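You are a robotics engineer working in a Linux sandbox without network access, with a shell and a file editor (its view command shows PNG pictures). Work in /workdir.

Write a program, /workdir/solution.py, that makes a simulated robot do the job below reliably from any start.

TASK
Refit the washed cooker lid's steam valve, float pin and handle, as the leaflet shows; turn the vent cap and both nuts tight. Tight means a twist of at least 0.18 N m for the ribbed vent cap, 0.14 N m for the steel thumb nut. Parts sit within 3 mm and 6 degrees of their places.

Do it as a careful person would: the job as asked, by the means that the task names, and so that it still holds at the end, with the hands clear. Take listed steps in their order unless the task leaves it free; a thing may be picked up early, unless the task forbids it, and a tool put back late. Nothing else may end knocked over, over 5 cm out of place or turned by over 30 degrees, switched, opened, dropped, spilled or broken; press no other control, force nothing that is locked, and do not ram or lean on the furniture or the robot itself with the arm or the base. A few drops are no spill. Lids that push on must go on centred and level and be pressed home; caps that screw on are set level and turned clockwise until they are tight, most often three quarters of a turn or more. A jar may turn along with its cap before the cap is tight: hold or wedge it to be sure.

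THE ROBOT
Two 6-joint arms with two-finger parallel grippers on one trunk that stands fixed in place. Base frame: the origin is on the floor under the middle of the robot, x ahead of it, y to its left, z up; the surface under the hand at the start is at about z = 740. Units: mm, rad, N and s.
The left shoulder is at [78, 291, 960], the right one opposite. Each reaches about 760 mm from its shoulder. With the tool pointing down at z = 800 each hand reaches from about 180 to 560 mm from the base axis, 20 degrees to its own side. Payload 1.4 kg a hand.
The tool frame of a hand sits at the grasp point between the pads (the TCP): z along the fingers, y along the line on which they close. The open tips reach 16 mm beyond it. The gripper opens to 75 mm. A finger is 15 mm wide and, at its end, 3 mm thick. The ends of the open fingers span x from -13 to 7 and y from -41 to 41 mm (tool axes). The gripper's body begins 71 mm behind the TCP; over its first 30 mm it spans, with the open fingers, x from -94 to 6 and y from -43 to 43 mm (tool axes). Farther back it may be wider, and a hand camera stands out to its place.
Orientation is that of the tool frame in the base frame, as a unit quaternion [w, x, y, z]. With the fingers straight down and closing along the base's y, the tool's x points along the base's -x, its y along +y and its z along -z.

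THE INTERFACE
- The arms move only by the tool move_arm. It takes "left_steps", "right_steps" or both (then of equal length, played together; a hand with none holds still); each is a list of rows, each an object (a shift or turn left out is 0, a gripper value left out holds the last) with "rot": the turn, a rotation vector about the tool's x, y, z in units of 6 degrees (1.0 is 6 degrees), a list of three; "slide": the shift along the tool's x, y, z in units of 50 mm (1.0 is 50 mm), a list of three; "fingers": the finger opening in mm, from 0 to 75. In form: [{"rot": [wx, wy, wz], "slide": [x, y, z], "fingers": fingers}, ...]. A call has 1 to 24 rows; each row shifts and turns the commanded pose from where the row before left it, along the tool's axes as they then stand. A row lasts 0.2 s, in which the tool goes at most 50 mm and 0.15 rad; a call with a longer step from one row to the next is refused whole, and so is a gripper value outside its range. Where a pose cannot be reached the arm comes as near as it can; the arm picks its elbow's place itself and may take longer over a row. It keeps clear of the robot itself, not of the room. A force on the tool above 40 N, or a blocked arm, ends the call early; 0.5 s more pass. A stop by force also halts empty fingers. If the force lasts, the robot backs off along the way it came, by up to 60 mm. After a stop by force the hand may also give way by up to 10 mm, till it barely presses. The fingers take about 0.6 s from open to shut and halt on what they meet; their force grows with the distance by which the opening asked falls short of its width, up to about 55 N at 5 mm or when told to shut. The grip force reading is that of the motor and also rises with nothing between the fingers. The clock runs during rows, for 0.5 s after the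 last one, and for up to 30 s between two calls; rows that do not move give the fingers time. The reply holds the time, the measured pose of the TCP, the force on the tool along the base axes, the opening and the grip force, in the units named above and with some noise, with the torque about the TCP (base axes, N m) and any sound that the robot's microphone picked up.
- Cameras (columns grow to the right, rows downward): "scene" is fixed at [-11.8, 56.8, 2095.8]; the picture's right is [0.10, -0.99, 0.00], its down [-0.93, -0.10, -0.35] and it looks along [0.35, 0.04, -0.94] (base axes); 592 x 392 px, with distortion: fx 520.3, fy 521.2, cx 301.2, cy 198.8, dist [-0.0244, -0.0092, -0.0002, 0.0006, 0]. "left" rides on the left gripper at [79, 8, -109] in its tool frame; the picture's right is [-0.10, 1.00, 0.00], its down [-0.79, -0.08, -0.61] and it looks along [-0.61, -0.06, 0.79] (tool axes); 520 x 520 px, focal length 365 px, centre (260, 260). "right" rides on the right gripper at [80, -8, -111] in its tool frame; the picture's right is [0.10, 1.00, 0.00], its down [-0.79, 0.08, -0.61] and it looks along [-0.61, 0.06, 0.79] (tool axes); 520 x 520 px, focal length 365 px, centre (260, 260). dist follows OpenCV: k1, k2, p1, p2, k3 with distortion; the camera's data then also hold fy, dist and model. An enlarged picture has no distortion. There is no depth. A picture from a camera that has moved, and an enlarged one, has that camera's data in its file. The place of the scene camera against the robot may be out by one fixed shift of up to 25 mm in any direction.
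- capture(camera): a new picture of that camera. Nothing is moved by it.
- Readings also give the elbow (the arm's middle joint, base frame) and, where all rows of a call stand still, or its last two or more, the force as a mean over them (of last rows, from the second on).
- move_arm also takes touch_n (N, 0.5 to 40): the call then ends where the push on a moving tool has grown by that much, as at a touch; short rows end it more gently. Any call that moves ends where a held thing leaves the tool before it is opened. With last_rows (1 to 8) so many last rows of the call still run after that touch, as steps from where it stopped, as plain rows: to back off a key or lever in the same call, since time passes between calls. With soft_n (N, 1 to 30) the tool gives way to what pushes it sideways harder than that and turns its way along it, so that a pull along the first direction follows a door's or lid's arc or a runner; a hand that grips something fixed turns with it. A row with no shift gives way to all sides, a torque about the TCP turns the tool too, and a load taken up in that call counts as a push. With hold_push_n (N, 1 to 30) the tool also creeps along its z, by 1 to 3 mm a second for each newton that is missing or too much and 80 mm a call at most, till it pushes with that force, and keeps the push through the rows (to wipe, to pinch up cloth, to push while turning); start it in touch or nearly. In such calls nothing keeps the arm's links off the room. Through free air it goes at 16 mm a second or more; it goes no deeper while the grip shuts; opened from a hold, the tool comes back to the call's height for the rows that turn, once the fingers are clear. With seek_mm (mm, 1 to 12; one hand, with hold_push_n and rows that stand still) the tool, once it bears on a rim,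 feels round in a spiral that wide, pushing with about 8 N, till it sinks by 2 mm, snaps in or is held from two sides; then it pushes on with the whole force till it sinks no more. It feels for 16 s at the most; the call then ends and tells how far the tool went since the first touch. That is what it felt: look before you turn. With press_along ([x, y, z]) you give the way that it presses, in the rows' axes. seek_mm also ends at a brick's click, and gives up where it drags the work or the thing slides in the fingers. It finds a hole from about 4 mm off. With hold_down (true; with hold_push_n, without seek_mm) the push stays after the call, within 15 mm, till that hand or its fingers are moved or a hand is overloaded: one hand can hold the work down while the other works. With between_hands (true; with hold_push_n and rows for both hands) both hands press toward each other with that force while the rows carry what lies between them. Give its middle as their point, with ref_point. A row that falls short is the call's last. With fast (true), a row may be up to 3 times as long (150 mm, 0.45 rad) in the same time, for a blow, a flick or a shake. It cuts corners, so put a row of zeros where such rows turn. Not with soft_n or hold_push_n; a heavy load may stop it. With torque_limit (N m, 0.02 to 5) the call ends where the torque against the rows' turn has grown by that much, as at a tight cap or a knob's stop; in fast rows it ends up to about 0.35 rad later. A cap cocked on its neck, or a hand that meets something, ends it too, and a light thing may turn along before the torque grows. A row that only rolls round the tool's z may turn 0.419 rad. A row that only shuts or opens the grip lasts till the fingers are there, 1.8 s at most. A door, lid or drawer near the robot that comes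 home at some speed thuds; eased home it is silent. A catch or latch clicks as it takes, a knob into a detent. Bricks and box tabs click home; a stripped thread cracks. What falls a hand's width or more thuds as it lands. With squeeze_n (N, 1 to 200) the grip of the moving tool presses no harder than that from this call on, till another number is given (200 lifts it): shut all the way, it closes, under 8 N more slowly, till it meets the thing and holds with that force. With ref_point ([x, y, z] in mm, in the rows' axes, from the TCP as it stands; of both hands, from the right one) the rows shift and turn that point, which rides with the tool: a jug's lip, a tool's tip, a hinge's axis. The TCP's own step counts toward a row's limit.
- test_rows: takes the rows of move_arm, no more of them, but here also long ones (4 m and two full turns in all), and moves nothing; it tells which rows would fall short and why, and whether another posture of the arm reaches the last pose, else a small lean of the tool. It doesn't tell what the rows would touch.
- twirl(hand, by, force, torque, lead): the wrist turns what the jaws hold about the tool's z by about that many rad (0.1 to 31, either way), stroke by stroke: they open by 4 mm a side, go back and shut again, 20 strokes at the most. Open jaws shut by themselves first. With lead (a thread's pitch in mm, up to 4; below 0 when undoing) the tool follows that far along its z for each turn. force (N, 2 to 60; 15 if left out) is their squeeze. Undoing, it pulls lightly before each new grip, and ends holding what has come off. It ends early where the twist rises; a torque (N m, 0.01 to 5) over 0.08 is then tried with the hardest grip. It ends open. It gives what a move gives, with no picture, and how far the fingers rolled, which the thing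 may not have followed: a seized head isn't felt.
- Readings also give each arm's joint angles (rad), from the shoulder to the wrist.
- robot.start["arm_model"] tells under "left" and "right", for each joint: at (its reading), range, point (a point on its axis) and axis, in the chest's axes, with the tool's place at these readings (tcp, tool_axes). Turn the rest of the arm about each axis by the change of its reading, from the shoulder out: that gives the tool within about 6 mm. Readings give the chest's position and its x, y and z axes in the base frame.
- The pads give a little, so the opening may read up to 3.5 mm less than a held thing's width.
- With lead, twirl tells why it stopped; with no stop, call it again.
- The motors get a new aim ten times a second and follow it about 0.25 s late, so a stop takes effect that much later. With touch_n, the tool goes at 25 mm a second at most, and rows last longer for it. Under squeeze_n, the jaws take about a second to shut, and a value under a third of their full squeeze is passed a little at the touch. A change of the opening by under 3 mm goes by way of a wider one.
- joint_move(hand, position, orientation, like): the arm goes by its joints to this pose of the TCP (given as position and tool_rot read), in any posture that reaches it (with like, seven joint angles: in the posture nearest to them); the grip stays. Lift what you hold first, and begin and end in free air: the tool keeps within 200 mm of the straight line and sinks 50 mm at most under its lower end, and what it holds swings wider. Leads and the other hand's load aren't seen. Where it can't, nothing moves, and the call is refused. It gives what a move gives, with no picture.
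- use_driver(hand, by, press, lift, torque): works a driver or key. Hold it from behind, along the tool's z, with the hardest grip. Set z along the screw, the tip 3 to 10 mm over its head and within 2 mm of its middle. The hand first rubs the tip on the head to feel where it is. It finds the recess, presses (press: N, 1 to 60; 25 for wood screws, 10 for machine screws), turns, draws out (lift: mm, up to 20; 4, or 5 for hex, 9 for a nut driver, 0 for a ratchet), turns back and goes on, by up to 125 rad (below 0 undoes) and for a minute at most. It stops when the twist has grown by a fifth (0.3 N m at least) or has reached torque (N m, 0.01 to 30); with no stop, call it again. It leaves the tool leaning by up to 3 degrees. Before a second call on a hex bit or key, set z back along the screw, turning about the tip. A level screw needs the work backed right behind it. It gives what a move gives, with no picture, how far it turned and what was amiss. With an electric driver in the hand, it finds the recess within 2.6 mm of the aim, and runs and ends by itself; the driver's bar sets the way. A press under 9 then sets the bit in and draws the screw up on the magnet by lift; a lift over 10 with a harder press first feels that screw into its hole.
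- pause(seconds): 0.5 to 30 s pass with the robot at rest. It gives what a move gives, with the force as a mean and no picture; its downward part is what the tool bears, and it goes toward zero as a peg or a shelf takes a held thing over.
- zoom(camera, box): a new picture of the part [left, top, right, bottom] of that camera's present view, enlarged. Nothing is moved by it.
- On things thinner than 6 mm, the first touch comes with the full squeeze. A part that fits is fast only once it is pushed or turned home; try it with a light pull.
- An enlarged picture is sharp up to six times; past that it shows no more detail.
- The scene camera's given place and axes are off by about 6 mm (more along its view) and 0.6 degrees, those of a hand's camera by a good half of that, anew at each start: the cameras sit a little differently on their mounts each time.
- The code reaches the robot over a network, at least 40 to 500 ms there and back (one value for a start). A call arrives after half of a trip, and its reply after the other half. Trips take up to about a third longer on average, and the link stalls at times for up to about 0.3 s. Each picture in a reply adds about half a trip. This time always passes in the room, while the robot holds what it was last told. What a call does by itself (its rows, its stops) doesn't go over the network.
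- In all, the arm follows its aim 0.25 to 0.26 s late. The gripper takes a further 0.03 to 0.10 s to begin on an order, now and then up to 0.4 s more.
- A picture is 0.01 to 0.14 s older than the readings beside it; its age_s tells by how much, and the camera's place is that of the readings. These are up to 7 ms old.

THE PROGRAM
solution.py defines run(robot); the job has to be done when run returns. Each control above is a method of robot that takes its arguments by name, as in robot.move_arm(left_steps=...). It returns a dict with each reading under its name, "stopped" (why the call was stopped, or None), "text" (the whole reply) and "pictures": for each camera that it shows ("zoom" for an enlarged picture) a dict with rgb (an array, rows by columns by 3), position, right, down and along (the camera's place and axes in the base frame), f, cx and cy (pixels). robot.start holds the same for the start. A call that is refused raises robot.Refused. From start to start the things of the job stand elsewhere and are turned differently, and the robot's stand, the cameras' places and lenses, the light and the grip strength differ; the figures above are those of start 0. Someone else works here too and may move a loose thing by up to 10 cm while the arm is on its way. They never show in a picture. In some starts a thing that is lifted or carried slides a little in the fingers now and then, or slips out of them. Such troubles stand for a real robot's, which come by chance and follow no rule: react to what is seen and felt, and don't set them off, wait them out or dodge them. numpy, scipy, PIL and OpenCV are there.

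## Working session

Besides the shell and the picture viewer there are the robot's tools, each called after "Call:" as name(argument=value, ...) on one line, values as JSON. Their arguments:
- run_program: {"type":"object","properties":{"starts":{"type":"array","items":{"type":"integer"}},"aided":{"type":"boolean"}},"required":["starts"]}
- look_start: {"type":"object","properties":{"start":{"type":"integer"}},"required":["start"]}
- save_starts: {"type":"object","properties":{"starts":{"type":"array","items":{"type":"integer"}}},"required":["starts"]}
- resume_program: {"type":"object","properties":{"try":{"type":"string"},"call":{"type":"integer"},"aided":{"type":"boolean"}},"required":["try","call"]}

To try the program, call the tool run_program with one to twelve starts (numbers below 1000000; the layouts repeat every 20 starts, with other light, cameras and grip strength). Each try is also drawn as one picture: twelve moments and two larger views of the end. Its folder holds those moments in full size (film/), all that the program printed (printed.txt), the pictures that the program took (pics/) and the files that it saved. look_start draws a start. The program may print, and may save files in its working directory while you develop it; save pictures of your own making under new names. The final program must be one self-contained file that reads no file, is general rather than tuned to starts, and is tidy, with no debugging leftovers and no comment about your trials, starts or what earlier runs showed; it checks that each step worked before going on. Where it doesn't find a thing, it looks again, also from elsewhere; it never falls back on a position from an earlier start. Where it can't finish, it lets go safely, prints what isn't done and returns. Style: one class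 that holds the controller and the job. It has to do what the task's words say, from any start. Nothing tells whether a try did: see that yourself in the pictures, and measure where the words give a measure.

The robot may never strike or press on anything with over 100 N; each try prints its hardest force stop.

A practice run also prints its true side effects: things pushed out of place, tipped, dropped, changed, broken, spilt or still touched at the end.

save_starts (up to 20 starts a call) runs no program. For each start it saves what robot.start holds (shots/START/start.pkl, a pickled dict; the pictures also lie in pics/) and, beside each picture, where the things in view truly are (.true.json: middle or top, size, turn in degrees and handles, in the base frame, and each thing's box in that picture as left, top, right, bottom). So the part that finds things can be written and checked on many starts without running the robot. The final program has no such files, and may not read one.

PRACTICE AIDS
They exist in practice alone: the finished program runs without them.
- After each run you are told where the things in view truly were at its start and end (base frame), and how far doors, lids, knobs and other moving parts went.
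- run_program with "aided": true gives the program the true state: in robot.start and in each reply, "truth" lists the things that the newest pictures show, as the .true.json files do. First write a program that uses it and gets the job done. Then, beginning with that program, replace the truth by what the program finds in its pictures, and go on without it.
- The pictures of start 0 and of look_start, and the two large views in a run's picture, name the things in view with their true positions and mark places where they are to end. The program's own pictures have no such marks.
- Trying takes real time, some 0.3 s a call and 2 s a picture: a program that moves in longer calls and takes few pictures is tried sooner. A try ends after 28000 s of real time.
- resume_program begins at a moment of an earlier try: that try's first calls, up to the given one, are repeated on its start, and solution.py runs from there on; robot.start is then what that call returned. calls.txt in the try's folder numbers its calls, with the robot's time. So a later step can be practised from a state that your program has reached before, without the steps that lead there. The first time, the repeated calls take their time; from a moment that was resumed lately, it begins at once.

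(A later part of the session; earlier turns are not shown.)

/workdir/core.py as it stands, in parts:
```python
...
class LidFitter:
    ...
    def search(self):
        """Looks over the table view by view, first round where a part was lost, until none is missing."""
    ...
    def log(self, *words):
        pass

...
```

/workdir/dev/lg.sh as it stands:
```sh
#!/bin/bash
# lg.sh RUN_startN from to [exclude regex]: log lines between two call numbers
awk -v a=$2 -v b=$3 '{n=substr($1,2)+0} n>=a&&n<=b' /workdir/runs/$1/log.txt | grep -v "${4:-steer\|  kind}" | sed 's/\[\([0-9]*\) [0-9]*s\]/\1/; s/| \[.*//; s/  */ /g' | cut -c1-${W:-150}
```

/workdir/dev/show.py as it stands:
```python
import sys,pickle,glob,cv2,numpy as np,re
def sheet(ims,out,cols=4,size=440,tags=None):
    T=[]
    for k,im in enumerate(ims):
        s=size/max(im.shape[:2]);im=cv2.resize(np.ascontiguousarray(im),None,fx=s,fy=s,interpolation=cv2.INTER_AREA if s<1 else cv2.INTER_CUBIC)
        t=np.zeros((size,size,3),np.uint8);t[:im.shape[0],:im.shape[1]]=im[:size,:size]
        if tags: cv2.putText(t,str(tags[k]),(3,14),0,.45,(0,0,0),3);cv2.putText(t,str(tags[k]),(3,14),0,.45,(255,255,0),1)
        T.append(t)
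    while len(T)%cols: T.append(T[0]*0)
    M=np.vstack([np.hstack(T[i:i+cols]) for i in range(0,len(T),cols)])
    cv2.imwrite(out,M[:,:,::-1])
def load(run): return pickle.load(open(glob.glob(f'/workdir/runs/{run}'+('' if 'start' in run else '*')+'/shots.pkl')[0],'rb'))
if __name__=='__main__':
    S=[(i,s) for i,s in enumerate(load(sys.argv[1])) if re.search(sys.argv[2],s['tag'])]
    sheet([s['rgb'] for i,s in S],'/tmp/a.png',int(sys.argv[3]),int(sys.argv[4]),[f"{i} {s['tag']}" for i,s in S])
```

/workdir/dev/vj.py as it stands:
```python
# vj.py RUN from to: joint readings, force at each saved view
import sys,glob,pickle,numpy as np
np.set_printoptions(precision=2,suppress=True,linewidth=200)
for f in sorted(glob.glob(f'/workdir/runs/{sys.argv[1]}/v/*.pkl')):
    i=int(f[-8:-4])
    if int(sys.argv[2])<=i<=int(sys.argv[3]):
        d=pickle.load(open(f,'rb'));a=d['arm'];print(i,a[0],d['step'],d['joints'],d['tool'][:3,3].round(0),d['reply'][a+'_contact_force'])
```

Call:
run_program(starts=[89,91,97,86,88,84,93,98,81,82,83,85])

```text
start 89: the program ran to its end; ended at 1352 s after 887 calls; force stops 0; side effects: none; picture: runs/036_start89/film.png
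truly, at the start (base frame, mm): orange sealing ring middle [429.0, 581.0, 753.0], turned -32.0 degrees; steam valve body middle [547.0, 226.0, 766.0], turned 11.0 degrees; steel valve ball middle [577.0, 390.0, 760.0], turned -81.0 degrees; red float pin middle [393.0, 414.0, 751.0], turned 57.0 degrees; bow handle middle [578.0, -149.0, 772.0], turned -77.0 degrees; ribbed vent cap middle [391.0, 227.0, 766.0], turned -37.0 degrees; steel thumb nut middle [386.0, -209.0, 747.0], turned -50.0 degrees; steel thumb nut middle [516.0, -196.0, 747.0], turned -26.0 degrees; spare cooker lid middle [515.0, 67.0, 776.0], turned -90.0 degrees; grey work board middle [560.0, 197.0, 755.0], turned -90.0 degrees
truly, at the end (base frame, mm): orange sealing ring middle [556.0, 101.0, 782.0], turned -126.0 degrees; red float pin middle [554.0, 11.0, 790.0], turned 10.0 degrees; bow handle middle [475.0, 68.0, 798.0], turned -91.0 degrees; ribbed vent cap middle [556.0, 101.0, 805.0], turned -21.0 degrees; steel thumb nut middle [474.0, -4.0, 792.0], turned -76.0 degrees; steel thumb nut middle [476.0, 140.0, 792.0], turned -123.0 degrees; grey work board middle [560.0, 197.0, 755.0], turned -90.0 degrees

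start 91: the program ran to its end; ended at 1871 s after 1199 calls; force stops 0; side effects: none; picture: runs/036_start91/film.png
truly, at the start (base frame, mm): orange sealing ring middle [297.0, 216.0, 744.0], turned -27.0 degrees; steam valve body middle [522.0, 175.0, 766.0], turned 143.0 degrees; steel valve ball middle [458.0, 426.0, 760.0], turned 69.0 degrees; red float pin middle [361.0, 83.0, 751.0], turned -56.0 degrees; bow handle middle [356.0, -219.0, 750.0], turned -104.0 degrees; ribbed vent cap middle [468.0, 277.0, 771.0], turned -50.0 degrees; steel thumb nut middle [539.0, -329.0, 747.0], turned -150.0 degrees; steel thumb nut middle [350.0, -22.0, 747.0], turned 23.0 degrees; spare cooker lid middle [515.0, -33.0, 776.0], turned -90.0 degrees; grey work board middle [560.0, 97.0, 755.0], turned -90.0 degrees
truly, at the end (base frame, mm): orange sealing ring middle [556.0, 0.0, 782.0], turned -119.0 degrees; red float pin middle [554.0, -89.0, 790.0], turned -87.0 degrees; bow handle middle [475.0, -32.0, 798.0], turned -91.0 degrees; ribbed vent cap middle [556.0, 1.0, 805.0], turned -82.0 degrees; steel thumb nut middle [474.0, -104.0, 792.0], turned -153.0 degrees; steel thumb nut middle [476.0, 40.0, 792.0], turned -6.0 degrees
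Setback: the right hand falls short of its goal
Setback: the right hand falls short of its goal
Setback: the right hand falls short of its goal
Setback: the right hand falls short of its goal
Setback: the right hand falls short of its goal

start 97: the program ran to its end; ended at 1718 s after 922 calls; force stops 0; side effects: none; picture: runs/036_start97/film.png
truly, at the start (base frame, mm): orange sealing ring middle [422.0, 150.0, 756.0], turned -104.0 degrees; steam valve body middle [495.0, 146.0, 766.0], turned 106.0 degrees; steel valve ball middle [433.0, 329.0, 760.0], turned -34.0 degrees; red float pin middle [379.0, 278.0, 751.0], turned 155.0 degrees; bow handle middle [348.0, -267.0, 760.0], turned -97.0 degrees; ribbed vent cap middle [597.0, 232.0, 771.0], turned -13.0 degrees; steel thumb nut middle [577.0, -331.0, 759.0], turned 4.0 degrees; steel thumb nut middle [557.0, -248.0, 759.0], turned 112.0 degrees; spare cooker lid middle [515.0, -83.0, 776.0], turned -90.0 degrees; grey work board middle [560.0, 47.0, 755.0], turned -90.0 degrees
truly, at the end (base frame, mm): orange sealing ring middle [556.0, -49.0, 782.0], turned -135.0 degrees; red float pin middle [553.0, -139.0, 790.0], turned 169.0 degrees; bow handle middle [476.0, -83.0, 798.0], turned -91.0 degrees; ribbed vent cap middle [556.0, -49.0, 805.0], turned -59.0 degrees; steel thumb nut middle [474.0, -154.0, 792.0], turned -5.0 degrees; steel thumb nut middle [476.0, -10.0, 792.0], turned 105.0 degrees

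start 86: the program ran to its end; ended at 1727 s after 1006 calls; force stops 0; side effects: none; picture: runs/036_start86/film.png
truly, at the start (base frame, mm): orange sealing ring middle [261.0, 394.0, 744.0], turned 170.0 degrees; steam valve body middle [501.0, 509.0, 766.0], turned 122.0 degrees; steel valve ball middle [488.0, 324.0, 760.0], turned 18.0 degrees; red float pin middle [574.0, 523.0, 763.0], turned -179.0 degrees; bow handle middle [609.0, -137.0, 772.0], turned -119.0 degrees; ribbed vent cap middle [364.0, 347.0, 759.0], turned 45.0 degrees; steel thumb nut middle [418.0, -108.0, 759.0], turned 175.0 degrees; steel thumb nut middle [380.0, -38.0, 747.0], turned -17.0 degrees; spare cooker lid middle [515.0, 67.0, 776.0], turned -90.0 degrees; grey work board middle [560.0, 197.0, 755.0], turned -90.0 degrees
truly, at the end (base frame, mm): orange sealing ring middle [556.0, 101.0, 782.0], turned -162.0 degrees; red float pin middle [554.0, 11.0, 790.0], turned 136.0 degrees; bow handle middle [475.0, 67.0, 798.0], turned -91.0 degrees; ribbed vent cap middle [556.0, 101.0, 805.0], turned 0.0 degrees; steel thumb nut middle [474.0, -4.0, 792.0], turned 141.0 degrees; steel thumb nut middle [476.0, 140.0, 792.0], turned -22.0 degrees; power strip switch middle [395.0, -698.0, 781.0], turned to 12.0 degrees (shut -12.0, open 12.0); grey work board middle [560.0, 197.0, 755.0], turned -90.0 degrees
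truly, parts that move: power strip switch turns from -12 (shut) to 12 (open) degrees: 12 at the start, 12 to 12 on the way, 12 at the end
Setback: the valve body is not where it was

start 88: the program ran to its end; ended at 2148 s after 1438 calls; force stops 0; side effects: none; picture: runs/036_start88/film.png
truly, at the start (base frame, mm): orange sealing ring middle [465.0, 284.0, 744.0], turned -73.0 degrees; steam valve body middle [501.0, 117.0, 754.0], turned 126.0 degrees; steel valve ball middle [496.0, 215.0, 748.0], turned 9.0 degrees; red float pin middle [755.0, 159.0, 763.0], turned 128.0 degrees; bow handle middle [519.0, -323.0, 760.0], turned 131.0 degrees; ribbed vent cap middle [576.0, 197.0, 771.0], turned -159.0 degrees; steel thumb nut middle [544.0, -200.0, 747.0], turned 134.0 degrees; steel thumb nut middle [712.0, -345.0, 747.0], turned 51.0 degrees
truly, at the end (base frame, mm): orange sealing ring middle [706.0, -47.0, 782.0], turned -150.0 degrees; red float pin middle [704.0, -139.0, 790.0], turned 57.0 degrees; bow handle middle [625.0, -82.0, 798.0], turned -92.0 degrees; ribbed vent cap middle [706.0, -49.0, 805.0], turned 156.0 degrees; steel thumb nut middle [626.0, -10.0, 792.0], turned 95.0 degrees; steel thumb nut middle [624.0, -154.0, 792.0], turned 6.0 degrees

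start 84: the program ran to its end; ended at 2116 s after 1276 calls; force stops 0; side effects: none; picture: runs/036_start84/film.png
truly, at the start (base frame, mm): orange sealing ring middle [370.0, 274.0, 744.0], turned -121.0 degrees; steam valve body middle [496.0, 196.0, 760.0], turned 99.0 degrees; steel valve ball middle [544.0, 475.0, 760.0], turned 131.0 degrees; red float pin middle [498.0, 414.0, 751.0], turned 90.0 degrees; bow handle middle [470.0, -308.0, 760.0], turned -42.0 degrees; ribbed vent cap middle [733.0, 215.0, 771.0], turned -116.0 degrees; steel thumb nut middle [474.0, -151.0, 747.0], turned -30.0 degrees; steel thumb nut middle [667.0, -275.0, 759.0], turned -125.0 degrees; spare cooker lid middle [615.0, -33.0, 776.0], turned -90.0 degrees
truly, at the end (base frame, mm): orange sealing ring middle [657.0, 1.0, 782.0], turned -91.0 degrees; red float pin middle [654.0, -89.0, 790.0], turned 21.0 degrees; bow handle middle [576.0, -33.0, 798.0], turned 88.0 degrees; ribbed vent cap middle [656.0, 1.0, 805.0], turned -161.0 degrees; steel thumb nut middle [577.0, 40.0, 792.0], turned -57.0 degrees; steel thumb nut middle [574.0, -104.0, 792.0], turned -156.0 degrees
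Setback: the right hand falls short of its goal

start 93: the program ran to its end; ended at 1584 s after 857 calls; force stops 0; side effects: none; picture: runs/036_start93/film.png
truly, at the start (base frame, mm): orange sealing ring middle [498.0, 405.0, 756.0], turned 35.0 degrees; steam valve body middle [393.0, 402.0, 759.0], turned -75.0 degrees; steel valve ball middle [550.0, 168.0, 760.0], turned -87.0 degrees; red float pin middle [574.0, 110.0, 763.0], turned -91.0 degrees; bow handle middle [461.0, -189.0, 772.0], turned -166.0 degrees; ribbed vent cap middle [364.0, 223.0, 759.0], turned -110.0 degrees; steel thumb nut middle [511.0, -347.0, 747.0], turned 104.0 degrees; steel thumb nut middle [508.0, -301.0, 747.0], turned -131.0 degrees; spare cooker lid middle [515.0, -33.0, 776.0], turned -90.0 degrees; grey work board middle [560.0, 97.0, 755.0], turned -90.0 degrees
truly, at the end (base frame, mm): orange sealing ring middle [556.0, 1.0, 782.0], turned -13.0 degrees; red float pin middle [554.0, -89.0, 790.0], turned -121.0 degrees; bow handle middle [475.0, -32.0, 798.0], turned -91.0 degrees; ribbed vent cap middle [556.0, 1.0, 805.0], turned -172.0 degrees; steel thumb nut middle [474.0, -104.0, 792.0], turned 104.0 degrees; steel thumb nut middle [476.0, 40.0, 792.0], turned 170.0 degrees
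Setback: the sealing ring is not where it was

start 98: the program ran to its end; ended at 1360 s after 878 calls; force stops 0; side effects: none; picture: runs/036_start98/film.png
truly, at the start (base frame, mm): orange sealing ring middle [284.0, 160.0, 744.0], turned 176.0 degrees; steam valve body middle [537.0, 256.0, 766.0], turned -46.0 degrees; steel valve ball middle [395.0, 520.0, 748.0], turned -27.0 degrees; red float pin middle [611.0, 302.0, 763.0], turned 37.0 degrees; bow handle middle [372.0, -213.0, 767.0], turned -119.0 degrees; ribbed vent cap middle [484.0, 556.0, 771.0], turned 119.0 degrees; steel thumb nut middle [345.0, -33.0, 747.0], turned -51.0 degrees; steel thumb nut middle [547.0, -174.0, 759.0], turned -80.0 degrees; grey work board middle [560.0, 197.0, 755.0], turned -90.0 degrees; spare cooker lid middle [515.0, 67.0, 776.0], turned -90.0 degrees
truly, at the end (base frame, mm): orange sealing ring middle [557.0, 101.0, 782.0], turned -125.0 degrees; red float pin middle [554.0, 11.0, 790.0], turned 5.0 degrees; bow handle middle [475.0, 68.0, 798.0], turned -91.0 degrees; ribbed vent cap middle [556.0, 101.0, 805.0], turned 46.0 degrees; steel thumb nut middle [476.0, 140.0, 792.0], turned -59.0 degrees; steel thumb nut middle [474.0, -4.0, 792.0], turned -77.0 degrees; power strip switch middle [395.0, -698.0, 781.0], turned to 12.0 degrees (shut -12.0, open 12.0); grey work board middle [560.0, 197.0, 755.0], turned -90.0 degrees
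truly, parts that move: power strip switch turns from -12 (shut) to 12 (open) degrees: 12 at the start, 12 to 12 on the way, 12 at the end

start 81: the program ran to its end; ended at 1598 s after 966 calls; force stops 0; side effects: none; picture: runs/036_start81/film.png
truly, at the start (base frame, mm): orange sealing ring middle [598.0, 134.0, 756.0], turned -119.0 degrees; steam valve body middle [354.0, 288.0, 754.0], turned 135.0 degrees; red float pin middle [392.0, 236.0, 751.0], turned 0.0 degrees; bow handle middle [510.0, -198.0, 772.0], turned 0.0 degrees; ribbed vent cap middle [614.0, 318.0, 771.0], turned -139.0 degrees; steel thumb nut middle [388.0, -223.0, 747.0], turned -8.0 degrees; steel thumb nut middle [589.0, -255.0, 759.0], turned -141.0 degrees; spare cooker lid middle [515.0, -33.0, 776.0], turned -90.0 degrees; grey work board middle [560.0, 97.0, 755.0], turned -90.0 degrees
truly, at the end (base frame, mm): orange sealing ring middle [556.0, 1.0, 782.0], turned -136.0 degrees; red float pin middle [554.0, -89.0, 790.0], turned 30.0 degrees; bow handle middle [475.0, -32.0, 798.0], turned 90.0 degrees; ribbed vent cap middle [556.0, 1.0, 805.0], turned 177.0 degrees; steel thumb nut middle [477.0, 40.0, 792.0], turned -7.0 degrees; steel thumb nut middle [474.0, -104.0, 792.0], turned -145.0 degrees
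Setback: the left hand falls short of its goal

start 82: the program ran to its end; ended at 1403 s after 857 calls; force stops 0; side effects: none; picture: runs/036_start82/film.png
truly, at the start (base frame, mm): orange sealing ring middle [280.0, -19.0, 744.0], turned 29.0 degrees; steam valve body middle [603.0, 105.0, 766.0], turned 92.0 degrees; steel valve ball middle [595.0, 294.0, 760.0], turned 46.0 degrees; red float pin middle [435.0, 359.0, 763.0], turned 87.0 degrees; bow handle middle [386.0, -328.0, 760.0], turned -93.0 degrees; ribbed vent cap middle [529.0, 85.0, 771.0], turned -45.0 degrees; steel thumb nut middle [500.0, -288.0, 759.0], turned 69.0 degrees; steel thumb nut middle [596.0, -380.0, 759.0], turned -29.0 degrees; spare cooker lid middle [515.0, -133.0, 776.0], turned -90.0 degrees; grey work board middle [560.0, -3.0, 755.0], turned -90.0 degrees
truly, at the end (base frame, mm): orange sealing ring middle [557.0, -99.0, 782.0], turned -3.0 degrees; red float pin middle [554.0, -189.0, 790.0], turned 14.0 degrees; bow handle middle [475.0, -133.0, 798.0], turned 89.0 degrees; ribbed vent cap middle [556.0, -99.0, 805.0], turned -89.0 degrees; steel thumb nut middle [476.0, -60.0, 792.0], turned 62.0 degrees; steel thumb nut middle [474.0, -204.0, 792.0], turned -27.0 degrees; spare cooker lid middle [515.0, -133.0, 776.0], turned -91.0 degrees

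start 83: the program ran to its end; ended at 1391 s after 885 calls; force stops 0; side effects: none; picture: runs/036_start83/film.png
truly, at the start (base frame, mm): orange sealing ring middle [497.0, 178.0, 756.0], turned -36.0 degrees; steam valve body middle [467.0, 330.0, 766.0], turned -42.0 degrees; steel valve ball middle [535.0, 487.0, 760.0], turned -17.0 degrees; red float pin middle [352.0, 140.0, 751.0], turned 28.0 degrees; bow handle middle [378.0, -133.0, 769.0], turned 171.0 degrees; ribbed vent cap middle [629.0, 362.0, 771.0], turned -178.0 degrees; steel thumb nut middle [593.0, -202.0, 759.0], turned -8.0 degrees; steel thumb nut middle [400.0, -193.0, 750.0], turned -118.0 degrees; spare cooker lid middle [515.0, 17.0, 776.0], turned -90.0 degrees; grey work board middle [560.0, 147.0, 755.0], turned -90.0 degrees
truly, at the end (base frame, mm): orange sealing ring middle [556.0, 51.0, 782.0], turned -23.0 degrees; red float pin middle [553.0, -39.0, 790.0], turned -9.0 degrees; bow handle middle [475.0, 18.0, 798.0], turned -91.0 degrees; ribbed vent cap middle [556.0, 51.0, 805.0], turned 136.0 degrees; steel thumb nut middle [474.0, -54.0, 792.0], turned -33.0 degrees; steel thumb nut middle [476.0, 90.0, 792.0], turned -9.0 degrees; power strip switch middle [395.0, -748.0, 781.0], turned to 12.0 degrees (shut -12.0, open 12.0)
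truly, parts that move: power strip switch turns from -12 (shut) to 12 (open) degrees: 12 at the start, 12 to 12 on the way, 12 at the end
Setback: the left hand falls short of its goal
Setback: the handle sits badly in the fingers
Setback: the left arm was stopped on its way: stopped in row 9 (left hand): the held thing left the tool; the commanded pose is now the measured one

start 85: the program ran to its end; ended at 2405 s after 1170 calls; force stops 0; side effects: none; picture: runs/036_start85/film.png
truly, at the start (base frame, mm): orange sealing ring middle [414.0, 282.0, 756.0], turned 77.0 degrees; steam valve body middle [551.0, 388.0, 766.0], turned 128.0 degrees; steel valve ball middle [628.0, 171.0, 760.0], turned -109.0 degrees; red float pin middle [544.0, 185.0, 763.0], turned 166.0 degrees; bow handle middle [352.0, -161.0, 760.0], turned -105.0 degrees; ribbed vent cap middle [461.0, 537.0, 769.0], turned -159.0 degrees; steel thumb nut middle [520.0, -223.0, 759.0], turned -143.0 degrees; steel thumb nut middle [432.0, -261.0, 747.0], turned 39.0 degrees; spare cooker lid middle [515.0, 17.0, 776.0], turned -90.0 degrees
truly, at the end (base frame, mm): orange sealing ring middle [556.0, 51.0, 782.0], turned 45.0 degrees; red float pin middle [554.0, -39.0, 790.0], turned 136.0 degrees; bow handle middle [475.0, 17.0, 798.0], turned -91.0 degrees; ribbed vent cap middle [556.0, 51.0, 805.0], turned 131.0 degrees; steel thumb nut middle [476.0, 90.0, 792.0], turned -162.0 degrees; steel thumb nut middle [474.0, -54.0, 792.0], turned 31.0 degrees; power strip switch middle [395.0, -748.0, 781.0], turned to 12.0 degrees (shut -12.0, open 12.0)
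truly, parts that move: power strip switch turns from -12 (shut) to 12 (open) degrees: 12 at the start, 12 to 12 on the way, 12 at the end
Setback: not to be found: vent cap
Setback: the vent cap is not where it was
Setback: the handle is not where it was
```

```bash
cd /workdir; cat > dev/sum.py <<'E'
# sum.py RUN: per start the last inspection of body and ball, the final twists, setbacks
import sys,glob,re
for d in sorted(glob.glob(f'/workdir/runs/{sys.argv[1]}_start*')):
    L=open(d+'/log.txt').read().split('\n');o=[]
    for n in ('valve body','valve ball'):
        l=[x for x in L if f'INSPECT {n}' in x]
        if l: v=[float(a) for a in re.findall(r'-?\d+\.?\d*',l[-1].split(n)[1])];o.append(f'{n[6:]} s{v[0]} dz{v[7]:.1f}')
    for n in ('vent cap','left nut','right nut'):
        l=[x for x in L if f'TURN {n}' in x]
        if l: m=re.search(r'(\d+\.?\d*) firm (\d).*twist (\S+) (\S+)',l[-1]);o.append(f'{n[:5]} n{len(l)} {float(m[1]):.0f}d f{m[2]} tw{float(m[3])-float(m[4]):.2f}')
    print(d.split('start')[1],' | '.join(o),[x for x in L if 'END' in x][-1:], 'sounds',sum('heard' in x or 'thud' in x for x in L))
E
python3 dev/sum.py 036; grep -h "CALL" runs/036_*/log.txt | grep -v "torque grew" | cut -c1-260 | head -20
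```

```text
81 body s0.73 dz0.1 | ball s0.72 dz1.4 | vent  n9 788d f3 tw0.75 | left  n18 330d f5 tw0.21 | right n14 2272d f4 tw0.38 ['[966 2469s] END [] cpu 134'] sounds 0
82 body s0.7 dz0.4 | ball s0.66 dz1.4 | vent  n8 788d f3 tw0.61 | left  n13 2250d f3 tw0.37 | right n13 2250d f3 tw0.33 ['[857 2218s] END [] cpu 139'] sounds 0
83 body s0.76 dz0.5 | ball s0.83 dz1.3 | vent  n9 90d f3 tw0.86 | left  n15 2302d f5 tw0.28 | right n13 2250d f3 tw0.40 ['[885 2184s] END [] cpu 136'] sounds 0
84 body s0.68 dz0.2 | ball s0.72 dz1.0 | vent  n14 795d f3 tw0.78 | left  n31 2468d f4 tw0.33 | right n27 1320d f5 tw0.28 ['[1276 3312s] END [] cpu 211'] sounds 0
85 body s0.76 dz-0.2 | ball s0.83 dz1.1 | vent  n9 795d f3 tw0.91 | left  n13 2242d f3 tw0.38 | right n13 2258d f3 tw0.39 ['[1170 3639s] END [] cpu 700'] sounds 0
86 body s0.74 dz0.7 | ball s0.87 dz2.0 | vent  n9 788d f3 tw0.82 | left  n13 2242d f3 tw0.40 | right n14 2280d f4 tw0.35 ['[1006 2783s] END [] cpu 376'] sounds 0
88 body s0.65 dz-0.1 | ball s0.71 dz1.2 | vent  n17 802d f3 tw0.90 | left  n44 2775d f5 tw0.22 | right n39 2670d f5 tw0.23 ['[1438 3349s] END [] cpu 217'] sounds 0
89 body s0.76 dz0.2 | ball s0.84 dz1.3 | vent  n8 788d f3 tw0.83 | left  n13 2250d f3 tw0.43 | right n16 2340d f3 tw0.50 ['[887 2243s] END [] cpu 149'] sounds 0
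91 body s0.76 dz0.1 | ball s0.82 dz1.3 | vent  n9 788d f3 tw0.66 | left  n13 2242d f3 tw0.31 | right n14 2280d f4 tw0.36 ['[1184 2800s] END [] cpu 251'] sounds 0
93 body s0.78 dz0.3 | ball s0.82 dz1.6 | vent  n9 788d f3 tw0.72 | left  n13 2235d f3 tw0.30 | right n14 2272d f4 tw0.37 ['[856 2398s] END [] cpu 145'] sounds 0
97 body s0.74 dz-0.7 | ball s0.71 dz1.4 | vent  n9 788d f3 tw0.88 | left  n18 2302d f3 tw0.48 | right n13 2250d f3 tw0.41 ['[922 2548s] END [] cpu 166'] sounds 0
98 body s0.77 dz0.3 | ball s0.81 dz1.3 | vent  n8 788d f3 tw0.56 | left  n13 2258d f3 tw0.44 | right n18 2302d f5 tw0.23 ['[878 2267s] END [] cpu 152'] sounds 0
[510 1165s]   CALL move_arm stopped: stopped in row 9 (left hand): the held thing left the tool; the commanded pose is now the measured one [0.911, 0.958, 0.0, 0.918, 0.857, 1.833, 0.639] [411.4, -124.8, 859.2] [-1.1, 2.5, -0.2] | ["left joints allow a turn ab
```

```bash
cd /workdir; for s in 91 84 81 83 85 86 93; do echo == $s; grep -E "SETBACK" runs/036_start$s/log.txt | cut -c1-90; done; n=$(grep -m1 SETBACK runs/036_start91/log.txt | sed 's/\[\([0-9]*\).*/\1/'); W=170 dev/lg.sh 036_start91 $((n-35)) $((n+60)) "  kind\|  lid\|travel"
```

```text
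== 91
[511 1240s] SETBACK the right hand falls short of its goal
[582 1399s] SETBACK the right hand falls short of its goal
[621 1489s] SETBACK the right hand falls short of its goal
[661 1580s] SETBACK the right hand falls short of its goal
[700 1662s] SETBACK the right hand falls short of its goal
== 84
[1112 2887s] SETBACK the right hand falls short of its goal
== 81
[706 1777s] SETBACK the left hand falls short of its goal
== 83
[324 852s] SETBACK the left hand falls short of its goal
[430 1016s] SETBACK the handle sits badly in the fingers
[510 1165s] SETBACK the left arm was stopped on its way: stopped in row 9 (left hand): the
== 85
[312 1460s] SETBACK not to be found: vent cap
[505 1967s] SETBACK the vent cap is not where it was
[719 2470s] SETBACK the handle is not where it was
== 86
[311 1239s] SETBACK the valve body is not where it was
== 93
[149 561s] SETBACK the sealing ring is not where it was
476 steer [ 0.83 0.62 -0.12 -0.57 1.76 1.7 ] sag [-1.99 1.03 -1.98 1.09 -0.77 0.46]
477 steer [ 0.15 0.42 -0.14 -0.61 1.33 1.36] sag [-1.13 3.45 -3.05 4.29 -3.57 -0.69]
487 FOUND handle [ 269.44 -306.06 750.88] 95.0
487 searched
488 STATE 488 handle
488 cpu 128
488 PLAN handle right -2.67 relay 12.0 7
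492 sight handle 0.84 [ 1.46 -1.1 0.19 -0.4 -0.03 -2.93]
494 steer [-0.08 -0.05 0.21 1.4 -0.16 -0.47] sag [-0.27 1.09 -0.03 2.72 -4.31 2.51]
495 sight handle 0.69 [ 0.02 0.09 -0.31 0.34 0.01 0.12]
497 steer [-0.07 0.04 -0.2 0.64 -0.83 0.14] sag [ 0.16 3.17 -1.88 2.05 -3.72 1.46]
499 steer [-0.09 -0.42 0.18 3.56 -0.29 1.3 ] sag [-1.09 3.83 -3.21 3. -3.25 1.63]
500 steer [ 0.04 0.01 -0.01 -1.73 0.32 -0.86] sag [-0.82 3.13 -6.41 4.27 -2.71 0.71]
501 steer [ 0.01 -0.11 -0.01 -0.65 0.22 -0.1 ] sag [-0.55 2.68 -3.23 1.6 -2.96 1.01]
502 clamp 11.1 56.0
504 hold handle 0.81 [ 1.12 0.08 0.3 -0.45 0.34 -0.99] [ 1.2 -33.65 10.16]
507 hold handle 0.82 [ 0.27 0.24 -0.06 0.44 0.41 -0.9 ] [ 1.64 -33.24 9.26]
510 steer [ 10.85 -14.81 -9.73 20.3 -15.74 -26.17] sag [-0.28 1.54 -1.35 0.15 -3.04 1.35]
511 steer [ 10.8 -15. -9.5 20.7 -16.24 -25.82] sag [-0.28 1.54 -1.35 0.15 -3.04 1.35]
511 SETBACK the right hand falls short of its goal
516 hold handle 0.81 [ 0.26 -0.16 0.26 -0.21 -0.31 0.73] [ 1.42 -33.55 9.98]
518 steer [ 0.25 -0.14 0.12 0.37 0.85 0.55] sag [0. 0. 0. 0. 0. 0.]
528 FOUND handle [ 319.48 -301.6 751.35] 94.0
528 searched
529 STATE 529 handle
529 cpu 144
529 PLAN handle right -2.62 relay 12.0 7
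533 sight handle 0.78 [-2.01 0.07 0.14 1.18 0.8 -2.09]
535 steer [-0.14 -0.13 -0.18 0.57 -0.51 -0.01] sag [ 0.32 -1.16 0.21 -0.2 -1.64 -0.54]
536 sight handle 0.73 [ 0.55 0.03 -0.02 -0.08 0.04 -0.45]
538 steer [-0.19 -0.01 -0.1 -0.43 -0.27 0.54] sag [ 0.11 -0.91 0.11 -1.02 -0.32 0.19]
540 steer [ 0.04 0.01 -0.08 -0.07 -0.25 -0.23] sag [ 0.68 -2.17 0.5 0.06 1.27 1.06]
541 clamp 10.9 56.3
543 hold handle 0.82 [ 0.04 0.12 0.23 0.41 0.51 -0.78] [ 1.6 -33.49 10.46]
548 hold handle 0.8 [ 0.18 -0.09 0.14 0.03 -0. 0.01] [ 1.63 -33.49 10.47]
550 steer [ 0.67 0.75 -0.42 -0.78 0.38 2.43] sag [ 0.07 -1.87 0.68 -0.39 0.94 1.06]
551 steer [-0.19 -0.65 0.02 1.09 -1.29 0.6 ] sag [-1.2 -1.67 0.89 2.81 -0.84 2.32]
560 FOUND handle [ 257.92 -309.94 751.36] 94.0
560 searched
561 STATE 561 handle
561 cpu 154
561 PLAN handle right -2.69 relay 12.0 7
565 sight handle 0.8 [ 0.26 -1.17 0.5 -0.72 -0.41 -2.56]
567 steer [ 0.07 -0.02 0. 0.25 0.2 0.38] sag [-2.05 -2.67 -0.55 4.47 -1.21 -0.88]
568 sight handle 0.71 [-0.98 1.2 -0.31 0.51 0.33 0.35]
570 steer [-0.04 0.03 0.35 -0.2 -0.65 -0.38] sag [-2.02 -2.97 -1.04 5.17 -1.71 -0.9 ]
```

```bash
cd /workdir; W=130 dev/lg.sh 036_start91 440 800 "  kind\|  lid\|steer\|sight\|STATE\|cpu\|searched\|clamp"; python3 dev/vj.py 036_start91 505 508; python3 dev/vj.py 036_start91 546 549
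```

```text
442 hold float pin 0.67 [ 0.2 -0.04 -0.07 0.22 -0.03 -0.32] [10.17 0.43 29.83]
442 miss [-0.61 -0.05 0.06 -0.58 0.43 15.29]
445 hold float pin 0.57 [ 0. -0.09 -0. -0.08 0.01 0.08] [10.1 0.44 29.91]
445 PECK float pin 0 -6.7 [ 0.38 -0.28 0. 0.44 1.27 5.46] [5.7, 2.3, 0.0]
454 INSPECT float pin 0.69 79 [-0.61 0.91 -0. 0.11 -0.19 -0.89] 0.3
455 PLAN handle right -2.73 relay 12.0 7
469 hold handle 0.81 [ 0.37 0.16 0.84 0.5 0.45 -1.25] [ 1.67 -33.51 10.33]
474 hold handle 0.81 [ 0.19 -0.1 -0.07 -0.08 0.03 0.03] [ 1.59 -33.49 10.36]
487 FOUND handle [ 269.44 -306.06 750.88] 95.0
488 PLAN handle right -2.67 relay 12.0 7
504 hold handle 0.81 [ 1.12 0.08 0.3 -0.45 0.34 -0.99] [ 1.2 -33.65 10.16]
507 hold handle 0.82 [ 0.27 0.24 -0.06 0.44 0.41 -0.9 ] [ 1.64 -33.24 9.26]
511 SETBACK the right hand falls short of its goal
516 hold handle 0.81 [ 0.26 -0.16 0.26 -0.21 -0.31 0.73] [ 1.42 -33.55 9.98]
528 FOUND handle [ 319.48 -301.6 751.35] 94.0
529 PLAN handle right -2.62 relay 12.0 7
543 hold handle 0.82 [ 0.04 0.12 0.23 0.41 0.51 -0.78] [ 1.6 -33.49 10.46]
548 hold handle 0.8 [ 0.18 -0.09 0.14 0.03 -0. 0.01] [ 1.63 -33.49 10.47]
560 FOUND handle [ 257.92 -309.94 751.36] 94.0
561 PLAN handle right -2.69 relay 12.0 7
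575 hold handle 0.79 [ 0.81 -0.06 0.61 0.54 0.36 -0.3 ] [ 0.9 -33.63 11.15]
578 hold handle 0.81 [ 0.07 0.28 -0.23 0.43 0.42 -1.03] [ 1.34 -33.21 10.12]
582 SETBACK the right hand falls short of its goal
587 hold handle 0.82 [ 0.06 -0.14 0.07 -0.34 -0.4 0.76] [ 1. -33.61 10.88]
599 FOUND handle [ 320.66 -300.37 751.13] 95.0
600 PLAN handle right -2.6 relay 12.0 7
614 hold handle 0.83 [ 0.37 0.22 0.06 0.03 0.4 -0.38] [ 0.27 -33.62 11. ]
617 hold handle 0.81 [ 0.13 0.16 0.07 0.52 0.38 -0.93] [ 0.79 -33.24 10.07]
621 SETBACK the right hand falls short of its goal
627 hold handle 0.81 [ 0.13 -0.28 0.39 -0.16 -0.31 0.67] [ 0.63 -33.55 10.74]
639 FOUND handle [ 319.71 -300.51 751.17] 95.0
640 PLAN handle right -2.6 relay 12.0 7
654 hold handle 0.83 [ 0.36 0.05 0.33 0.07 0.45 -0.49] [ 0.8 -33.59 11.34]
657 hold handle 0.77 [ 0.14 0.12 -0.05 0.42 0.34 -0.98] [ 1.22 -33.25 10.36]
661 SETBACK the right hand falls short of its goal
666 hold handle 0.83 [ 0.11 -0.05 0.21 -0.2 -0.35 0.64] [ 1.02 -33.59 11. ]
677 FOUND handle [ 317.89 -300.32 752.55] 95.0
678 PLAN handle right -2.6 relay 12.0 7
693 hold handle 0.81 [ 0.67 0.27 1.09 1.18 0.51 -0.68] [ 0.84 -33.5 9.95]
696 hold handle 0.78 [ 0.17 0.15 -0. 0.53 0.28 -1.2 ] [ 1.38 -33.23 8.75]
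700 SETBACK the right hand falls short of its goal
705 hold handle 0.81 [ 0.02 0. 0.12 -0.32 -0.34 0.86] [ 1.06 -33.56 9.61]
716 FOUND handle [ 319.06 -300.17 751.35] 94.0
717 PLAN handle right -2.6 relay 12.0 7
731 hold handle 0.82 [ 0.2 0.25 0.16 0.76 0.48 -0.7 ] [ 1.63 -33.5 10.5 ]
736 hold handle 0.79 [ 0.2 -0.06 0.12 0.08 0.04 -0.06] [ 1.72 -33.45 10.44]
748 FOUND handle [ 301.49 -394.5 759.9 ] 0.0
749 PLAN handle right -0.31 final 18.0 7
764 hold handle 0.74 [ 0.67 -0.1 0.1 0.05 0.2 -1.08] [ 3.75 0.14 33.41]
771 hold handle 0.74 [ 0.02 -0.27 0.17 -0.06 0.09 0.03] [ 3.69 0.23 33.44]
780 hold handle 0.71 [ 0.03 -0.01 0.16 -0.09 -0.03 0.06] [ 3.6 0.2 33.5]
780 miss [ 0.03 -0.03 -0.26 -0.56 1.11 22.48]
787 hold handle 0.68 [-0.04 -0.01 0.02 -0.02 0.06 0.01] [ 3.58 0.25 33.51]
787 miss [ 0.22 -0.12 0.02 1.6 0.31 23.99]
794 hold handle 0.68 [-0. 0.01 0.04 0.01 0.02 -0. ] [ 3.58 0.28 33.5 ]
794 miss [ 0.4 -0.24 -0.01 0.83 1.58 21.9 ]
797 hold handle 0.66 [ 0.01 0.03 -0. -0.01 0.01 0. ] [ 3.57 0.28 33.5 ]
797 PECK handle 0 -6.6 [ 0.14 -0.07 -0.15 -0.94 0.75 11.21] [-0.2, -0.8, 0.4]
507 r handle down [-0.58  0.55  2.3   0.61  0.55 -0.34] [ 302. -289.  821.] [0.5, 0.4, 0.0]
548 r handle down [-0.6   0.83  2.02  0.99  0.44 -0.94] [ 317. -304.  809.] [0.4, 0.7, 0.4]
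```

```bash
cd /workdir; W=150 dev/lg.sh 036_start83 305 326 "  kind\|  lid\|travel\|STATE\|cpu\|searched";  W=130 dev/lg.sh 036_start83 400 580 "  kind\|  lid\|steer\|STATE\|cpu\|searched"; python3 dev/vj.py 036_start83 315 324
```

```text
305 steer [-0.1 -0.21 0.17 1.16 0.79 1.6 ] sag [ 0.06 1.48 1.09 -2.1 2.31 -1.03]
306 steer [ 0.03 -0.03 0.04 -0.8 -0.41 -0.95] sag [-0.83 0.38 0.96 -2.35 2.58 -0.76]
307 clamp 50.7 59.9
308 TURN vent cap 570.0 firm 0 False twist 0.01 0.02 [ 1.12 -0.03 1.44] [0.7, -0.3, -0.4]
311 sight vent cap 0.75 [ 0.08 -0.01 0. -0.22 0.29 -1.06]
313 steer [ 0.07 -0.04 0.06 -0.15 0.53 1.79] sag [-0.13 -0.23 3.68 -3.96 3.06 0.29]
314 steer [-0.46 -0.3 -0.26 1.39 -1.61 0.92] sag [-0.24 -1.67 3.73 -2.4 3.65 0.51]
315 steer [-0.05 -0.36 0.24 0.8 0.25 0.74] sag [-0.35 -3.12 5.26 -5.6 1.71 -1.24]
316 clamp 50.7 60.4
317 TURN vent cap 697.5 firm 0 False twist 0.05 0.02 [0.9 0.26 0.38] [-1.1, 1.1, -0.5]
320 sight vent cap 0.8 [ 0.05 -0. 0. 0.45 0. -0.42]
322 steer [ 0.43 0.46 0.16 -1.77 1.48 -2.57] sag [-0.46 -4.38 7.02 -7.54 3.11 0.34]
323 steer [-0.32 0.37 -0.38 -0.9 -1.29 0.02] sag [-0.37 -2.23 6.44 -4.34 4.13 1.49]
324 steer [-0.19 -0.4 0.17 2.21 -1.37 5.07] sag [-0.27 -2.62 6.34 -4.06 0.93 -0.63]
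324 SETBACK the left hand falls short of its goal
403 hold float pin 0.68 [ 0.12 -0.26 -0.06 0.03 -0.05 -0.11] [12.66 0.35 30.33]
403 miss [-0.06 -0.38 0.08 -0.59 0.48 15.21]
406 hold float pin 0.61 [ 0.25 0.06 -0.12 0.16 -0.13 -0.22] [12.82 0.22 30.11]
406 PECK float pin 0 -5.4 [-0.24 -0.25 -0. 0.32 0.89 6.72] [-2.9, -1.1, -0.8]
415 INSPECT float pin 0.67 78 [-0.65 0.19 0. -0.14 0.23 -0.88] 0.2
416 PLAN handle right -0.27 final 18.0 7
420 sight handle 0.79 [-0.67 0.31 0.91 4.48 -0.46 0.21]
423 sight handle 0.73 [-0.32 0.37 0.22 -0.79 0.19 -0.95]
428 clamp 16.7 59.6
430 hold handle 0.73 [ 1.1 -3.29 -0.52 4.06 0.15 -3.28] [13.69 0.06 29.5 ]
430 SETBACK the handle sits badly in the fingers
435 hold handle 0.76 [-0.07 0.52 0.09 0.39 -0.05 -0.42] [14.08 0.01 29.08]
448 FOUND handle [ 342.63 -301.53 759.9 ] 0.0
449 PLAN handle right -0.24 final 18.0 7
453 sight handle 0.87 [-0.22 0.54 0.09 1.49 1.1 -0.93]
456 sight handle 0.83 [-0.27 0.13 0.17 -0.16 0.07 -0.09]
461 clamp 16.9 60.1
463 hold handle 0.72 [-0.05 -0.13 0.2 0.55 0.29 -1.68] [11.09 0.35 31.07]
469 hold handle 0.77 [-0.21 -2.67 0.09 1.22 0.2 3.61] [12.31 0.54 34.68]
477 hold handle 0.78 [ 0.05 -0.43 0.02 -0.32 -0.01 0.53] [11.99 0.53 35.2 ]
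477 miss [ 0.51 0.05 -0.19 -0.54 0.87 21.31]
480 hold handle 0.8 [ 0.02 -0.13 -0.01 -0.04 -0. 0.08] [11.95 0.53 35.28]
480 PECK handle 0 -7.3 [ 0.3 -0.07 -0.27 0.24 -0.18 10.27] [-6.8, -4.8, -1.0]
489 INSPECT handle 0.69 117 [-0.2 -0.21 -0.38 0.5 -0.09 0.79] 1.5
490 PLAN left nut left -2.27 final 21.72 7
497 sight left nut 0.52 [ 0.44 0.86 1.04 -2.38 -2.16 1.5 ]
500 sight left nut 0.5 [ 0.04 0.08 0.02 -0.98 -0.4 -0.59]
507 clamp 19.8 59.9
509 hold left nut 0.42 [ 0.1 0.13 0.12 0.42 -0.17 0.51] [-4.06 -0.14 21.67]
510 CALL move_arm stopped: stopped in row 9 (left hand): the held thing left the tool; the commanded pose is now the measured one 
510 SETBACK the left arm was stopped on its way: stopped in row 9 (left hand): the held thing left the tool; the commanded pose is
519 FOUND left nut [ 387.24 -150.26 750.83] 89.0
520 PLAN left nut left -1.68 final 21.72 7
524 sight left nut 0.53 [ 0.04 -0.79 0.8 -2.68 0.16 1.46]
527 sight left nut 0.48 [-0.01 0.1 -0.04 -0.25 0.34 -0.78]
532 clamp 20.3 60.1
534 hold left nut 0.43 [-0.02 0.83 -0.03 0.12 -0.17 0.36] [-8.18 -0.16 18.19]
540 hold left nut 0.54 [ 0.05 0.63 0.05 -0.36 -0.1 0.85] [-8.54 -0.25 19.04]
549 hold left nut 0.51 [ 0. 0.25 -0. 0.06 0.01 0.01] [-8.48 -0.25 19.05]
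549 miss [-0.07 0.35 -0.21 0.12 0.11 17.77]
552 hold left nut 0.5 [ 0.11 0.41 0.13 0.55 0.01 -0.81] [-7.93 -0.24 18.24]
552 PECK left nut 0 -3.1 [-0.64 -0.17 0. 0.27 0.42 8.5 ] [-2.7, 0.5, 1.8]
561 INSPECT left nut 0.62 187 [-0.21 -0.18 0. -0.17 0.26 6.19] -0.6
562 STROKE left 217.5 tilt 15 [ 3.72 0. 21.14]
569 sight left nut 0.53 [ 0.02 -0.21 0. 0.59 1.66 0.27]
574 clamp 20.9 60.0
575 TURN left nut 105.0 firm 0 False twist 0.08 0.06 [0.39 1.94 6.46] [-1.0, -0.8, -0.4]
579 sight left nut 0.52 [ 0.4 0.04 0. -0.35 -1.31 -0.56]
320 l vent cap screw [0.57 1.08 0.83 0.94 2.13 1.19] [556.  50. 820.] [0.3, -0.3, 0.6]
```

```bash
cd /workdir; W=130 dev/lg.sh 036_start85 60 520 "  lid\|steer\|STATE\|cpu\|searched\|kind [^v]\|kind valve\|hold\|miss\|clamp"; W=130 dev/lg.sh 036_start85 705 745 "  lid\|steer\|STATE\|cpu\|searched\|kind\|hold\|miss\|clamp"
```

```text
78 FOUND right nut [ 432.99 -264.17 747.5 ] 0.0
79 FOUND left nut [ 521.15 -226.11 759.5 ] 0.0
84 kind vent cap 0.47 273 True [0.37 1.44 1. ] 179.0 [411.51 277.2 758.94]
84 FOUND sealing ring [414.18 284.43 756. ] 0.0
85 kind vent cap 0.64 66 True [0.04 1.62 0. ] 20.0 [410.17 280.99 760.2 ]
86 FOUND valve body [552.36 390.62 766. ] 0.0
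87 kind vent cap 0.4 219 True [0. 0.86 1. ] 90.0 [464.07 538.63 768.27]
88 kind vent cap 0.41 201 True [0. 0.88 1. ] 90.0 [466.46 547.21 762.31]
98 kind vent cap 0.43 244 True [0. 0.77 1. ] 21.0 [462.6 546.08 765.79]
99 kind vent cap 0.45 207 True [0. 0.75 1. ] 20.0 [461.51 543.82 767.53]
101 kind vent cap 0.43 254 True [0. 0.75 1. ] 21.0 [462.25 546.3 765.18]
103 kind vent cap 0.44 207 True [0. 0.85 1. ] 21.0 [461.6 544.99 766.29]
109 FOUND float pin [544.37 184.38 763.5 ] 0.0
110 FOUND valve ball [629.07 170.65 760. ] 0.0
117 kind vent cap 0.45 221 True [0. 0.86 1. ] 22.0 [462.91 542.06 771.73]
127 kind vent cap 0.45 172 True [0. 2.47 1. ] 89.0 [ 391.65 -145.48 776.12]
129 FOUND handle [ 354. -153.95 765.79] 4.0
161 kind vent cap 0.44 223 True [0. 0.74 1. ] 21.0 [461.5 540.58 770.17]
162 kind vent cap 0.45 251 True [0. 0.83 1. ] 22.0 [460.59 540.08 771. ]
196 kind vent cap 0.44 137 True [0. 1.16 1. ] 86.0 [ 517.39 -438.61 760.2 ]
247 kind vent cap 0.43 223 True [0. 0.82 1. ] 21.0 [463.04 544.37 767.56]
248 kind vent cap 0.41 231 True [0. 0.82 1. ] 21.0 [463.25 544.63 767.36]
250 kind vent cap 0.4 243 True [0. 0.8 1. ] 22.0 [463.03 544.52 768.01]
251 kind vent cap 0.42 218 True [0. 0.78 1. ] 21.0 [463.51 544.82 767.53]
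266 kind vent cap 0.44 228 True [0. 0.72 1. ] 24.0 [461.81 540.81 770.52]
267 kind vent cap 0.45 261 True [0. 0.72 1. ] 23.0 [459.88 540.67 771.73]
273 kind vent cap 0.47 226 True [0. 0.76 1. ] 20.0 [463.31 542.91 768.66]
274 kind vent cap 0.4 273 True [0. 0.78 1. ] 20.0 [466.67 544.86 765.67]
275 kind vent cap 0.4 260 True [0. 0.78 1. ] 21.0 [464.84 544.14 766.84]
305 kind vent cap 0.46 227 True [0. 0.75 1. ] 22.0 [459.89 546.68 768.21]
306 kind vent cap 0.48 204 True [0. 0.72 1. ] 21.0 [460.03 546.77 768.09]
309 kind vent cap 0.4 237 True [0. 0.77 1. ] 20.0 [460.5 548.62 765.5 ]
310 kind vent cap 0.48 206 True [0. 0.77 1. ] 22.0 [461.02 545.12 769.71]
312 SETBACK not to be found: vent cap
317 FOUND valve body [553.16 391.64 766. ] 0.0
324 FOUND float pin [543.82 186.14 763.5 ] 0.0
325 kind vent cap 0.47 176 True [0.36 1.45 1. ] 28.0 [417. 288.94 780.16]
325 FOUND sealing ring [413.99 282.87 756. ] 0.0
331 kind vent cap 0.5 224 True [0. 0.61 1. ] 20.0 [464.9 542.64 765.39]
332 kind vent cap 0.49 257 True [0. 0.78 1. ] 20.0 [465.54 542.66 765.09]
333 kind vent cap 0.5 237 True [0. 0.61 1. ] 20.0 [464.3 542. 766.88]
346 FOUND right nut [ 522.52 -226.61 759.5 ] 0.0
347 FOUND left nut [ 434.38 -265.8 747.5 ] 0.0
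354 kind vent cap 0.43 207 True [0. 0.82 1. ] 21.0 [465.13 542.72 766.53]
357 kind vent cap 0.42 70 True [0.11 1.65 0. ] 179.0 [406.72 292.6 758.12]
358 FOUND valve ball [626.09 174.73 760. ] 0.0
359 kind vent cap 0.42 256 True [0. 0.84 1. ] 21.0 [462.46 541.19 769.79]
362 kind vent cap 0.43 220 True [0. 0.88 1. ] 22.0 [464.71 542.85 766.78]
367 FOUND handle [ 352.96 -163.97 759.9 ] 0.0
378 kind vent cap 0.58 243 True [0. 0.69 1. ] 19.0 [460.01 541.32 772.7 ]
378 FOUND vent cap [462.25 543.2 766.93] 19.0
379 PLAN sealing ring left -1.32 final 55.0 7
383 sight sealing ring 0.92 [ 0.58 -0.14 -0. 1. 0.6 -0.38]
386 sight sealing ring 0.92 [ 0.55 -0.1 0. -0.15 -0.07 -0.75]
407 PECK sealing ring 0 -7.3 [ 0.11 -0.06 0. -0.3 -0.34 8.66] [0.1, -0.4, -0.3]
416 INSPECT sealing ring 0.89 261 [-0.13 -0.19 -0. -0.26 -0.34 -0.28] 0.4
417 PLAN valve body left -0.94 final 33.8 7
421 sight valve body 0.74 [ 0.94 -0.42 -0. 0.07 -0.92 1.27]
424 sight valve body 0.7 [ 0.94 -0.39 0. -0.34 -0.2 -0.38]
446 PECK valve body 0 -6.4 [ 0.01 -0.13 0. -0.12 -0.41 9.58] [4.1, -1.2, -0.2]
455 INSPECT valve body 0.76 291 [ 0.08 0. 0. -0.2 -0.35 -0.16] 0.5
456 PLAN valve ball left -1.33 final 16 7
461 sight valve ball 0.65 [ 0. 0. 0. 5.22 -3.59 -1.17]
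464 sight valve ball 0.68 [ 0. 0. 0. -0.47 0.19 0.44]
491 PECK valve ball 0 -7.2 [ 0. 0. 0. -0.52 -0.32 2.75] [-1.3, 1.2, 0.5]
500 INSPECT valve ball 0.83 69 [ 0. 0. 0. -0.33 -0.45 1.11] 0.6
501 PLAN vent cap left -0.12 final 51.6 7
505 sight vent cap 0.43 [-1.13 -1.51 0.42 2.58 -3.44 3.22]
505 SETBACK the vent cap is not where it was
514 kind vent cap 0.41 253 True [0. 0.71 1. ] 20.0 [462.59 546.42 766.87]
515 kind vent cap 0.43 232 True [0. 0.73 1. ] 21.0 [462.78 546.83 766.57]
516 kind vent cap 0.43 260 True [0. 0.67 1. ] 20.0 [461.98 543.09 768.05]
517 kind vent cap 0.42 248 True [0. 0.73 1. ] 20.0 [462.71 544.59 766.73]
711 INSPECT float pin 0.77 100 [-0.47 -0.73 -0. 0.18 0.16 0.94] 1.6
712 PLAN handle right -0.32 final 18.0 7
719 sight handle 0.15 [ -0.36 -4.24 -1.25 -16.51 1.4 1.29]
719 SETBACK the handle is not where it was
```

```bash
cd /workdir; cat dev/vv.py; grep -A3 "SETBACK the handle" runs/036_start85/log.txt | head -3 | cut -c1-100; grep "FOUND handle" runs/036_start85/log.txt | cut -c1-80; python3 dev/vv.py '036_start85:101,162,306,378,505,719' 3 400
```

```text
# vv.py run ids(comma, a-b ranges, or regex on step) [cols size] [raw]
import sys,glob,pickle,cv2,numpy as np,re
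sys.path.insert(0,'/workdir/dev')
from show import sheet
def rundir(run): return sorted(glob.glob(f'/workdir/runs/{run}'+('' if 'start' in run else '*')))[0]
def loadv(f):
    d=pickle.load(open(f,'rb'));d['rgb']=cv2.imdecode(d['png'],1);return d
def overlay(d,best=True):
    im=d['rgb'].copy();B={}
    for f in d['fits']:
        if f['name'] not in B or f['score']>=B[f['name']]['score']-.03: B[f['name']]=f
    for f in B.values():
        if f['name']=='other' or f['score']<.3 and len(B)>2: continue
        for p in f['spots']: cv2.circle(im,tuple(np.round(p*8).astype(int)),6,(0,255,0) if f['name']!='lid' else (0,200,255),-1,cv2.LINE_AA,3)
    return im,' '.join(f"{k[:5]}{f['score']:.2f}" for k,f in B.items() if k!='other')
if __name__=='__main__':
    ims,tags=[],[]
    for spec in sys.argv[1].split('+'):
        run,sel=spec.split(':')
        for f in sorted(glob.glob(rundir(run)+'/v/*.pkl')):
            i=int(f[-8:-4])
            if re.fullmatch(r'[\d,\-]+',sel):
                if not any(int(r.split('-')[0])<=i<=int(r.split('-')[-1]) for r in sel.split(',')): continue
                d=loadv(f)
            else:
                d=loadv(f)
                if not re.search(sel,d['step']): continue
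            im,t=overlay(d);ims.append(d['rgb'] if 'raw' in sys.argv else im);tags.append(f"{i} {d['arm'][0]} {t}")
    sheet(ims[:48],'/tmp/a.png',int(sys.argv[2]) if len(sys.argv)>2 else 4,int(sys.argv[3]) if len(sys.argv)>3 else 400,tags)
[719 2470s] SETBACK the handle is not where it was
[722 2474s]    steer travel
[727 2487s]   kind right nut 0.45 94 False [0.   1.73 1.  ] 93.0 [ 477.01 -104.47  794.21]
[129 688s] FOUND handle [ 354.   -153.95  765.79] 4.0
[367 1709s] FOUND handle [ 352.96 -163.97  759.9 ] 0.0
[753 2589s] FOUND handle [ 340.8  -102.17  759.9 ] 0.0
```

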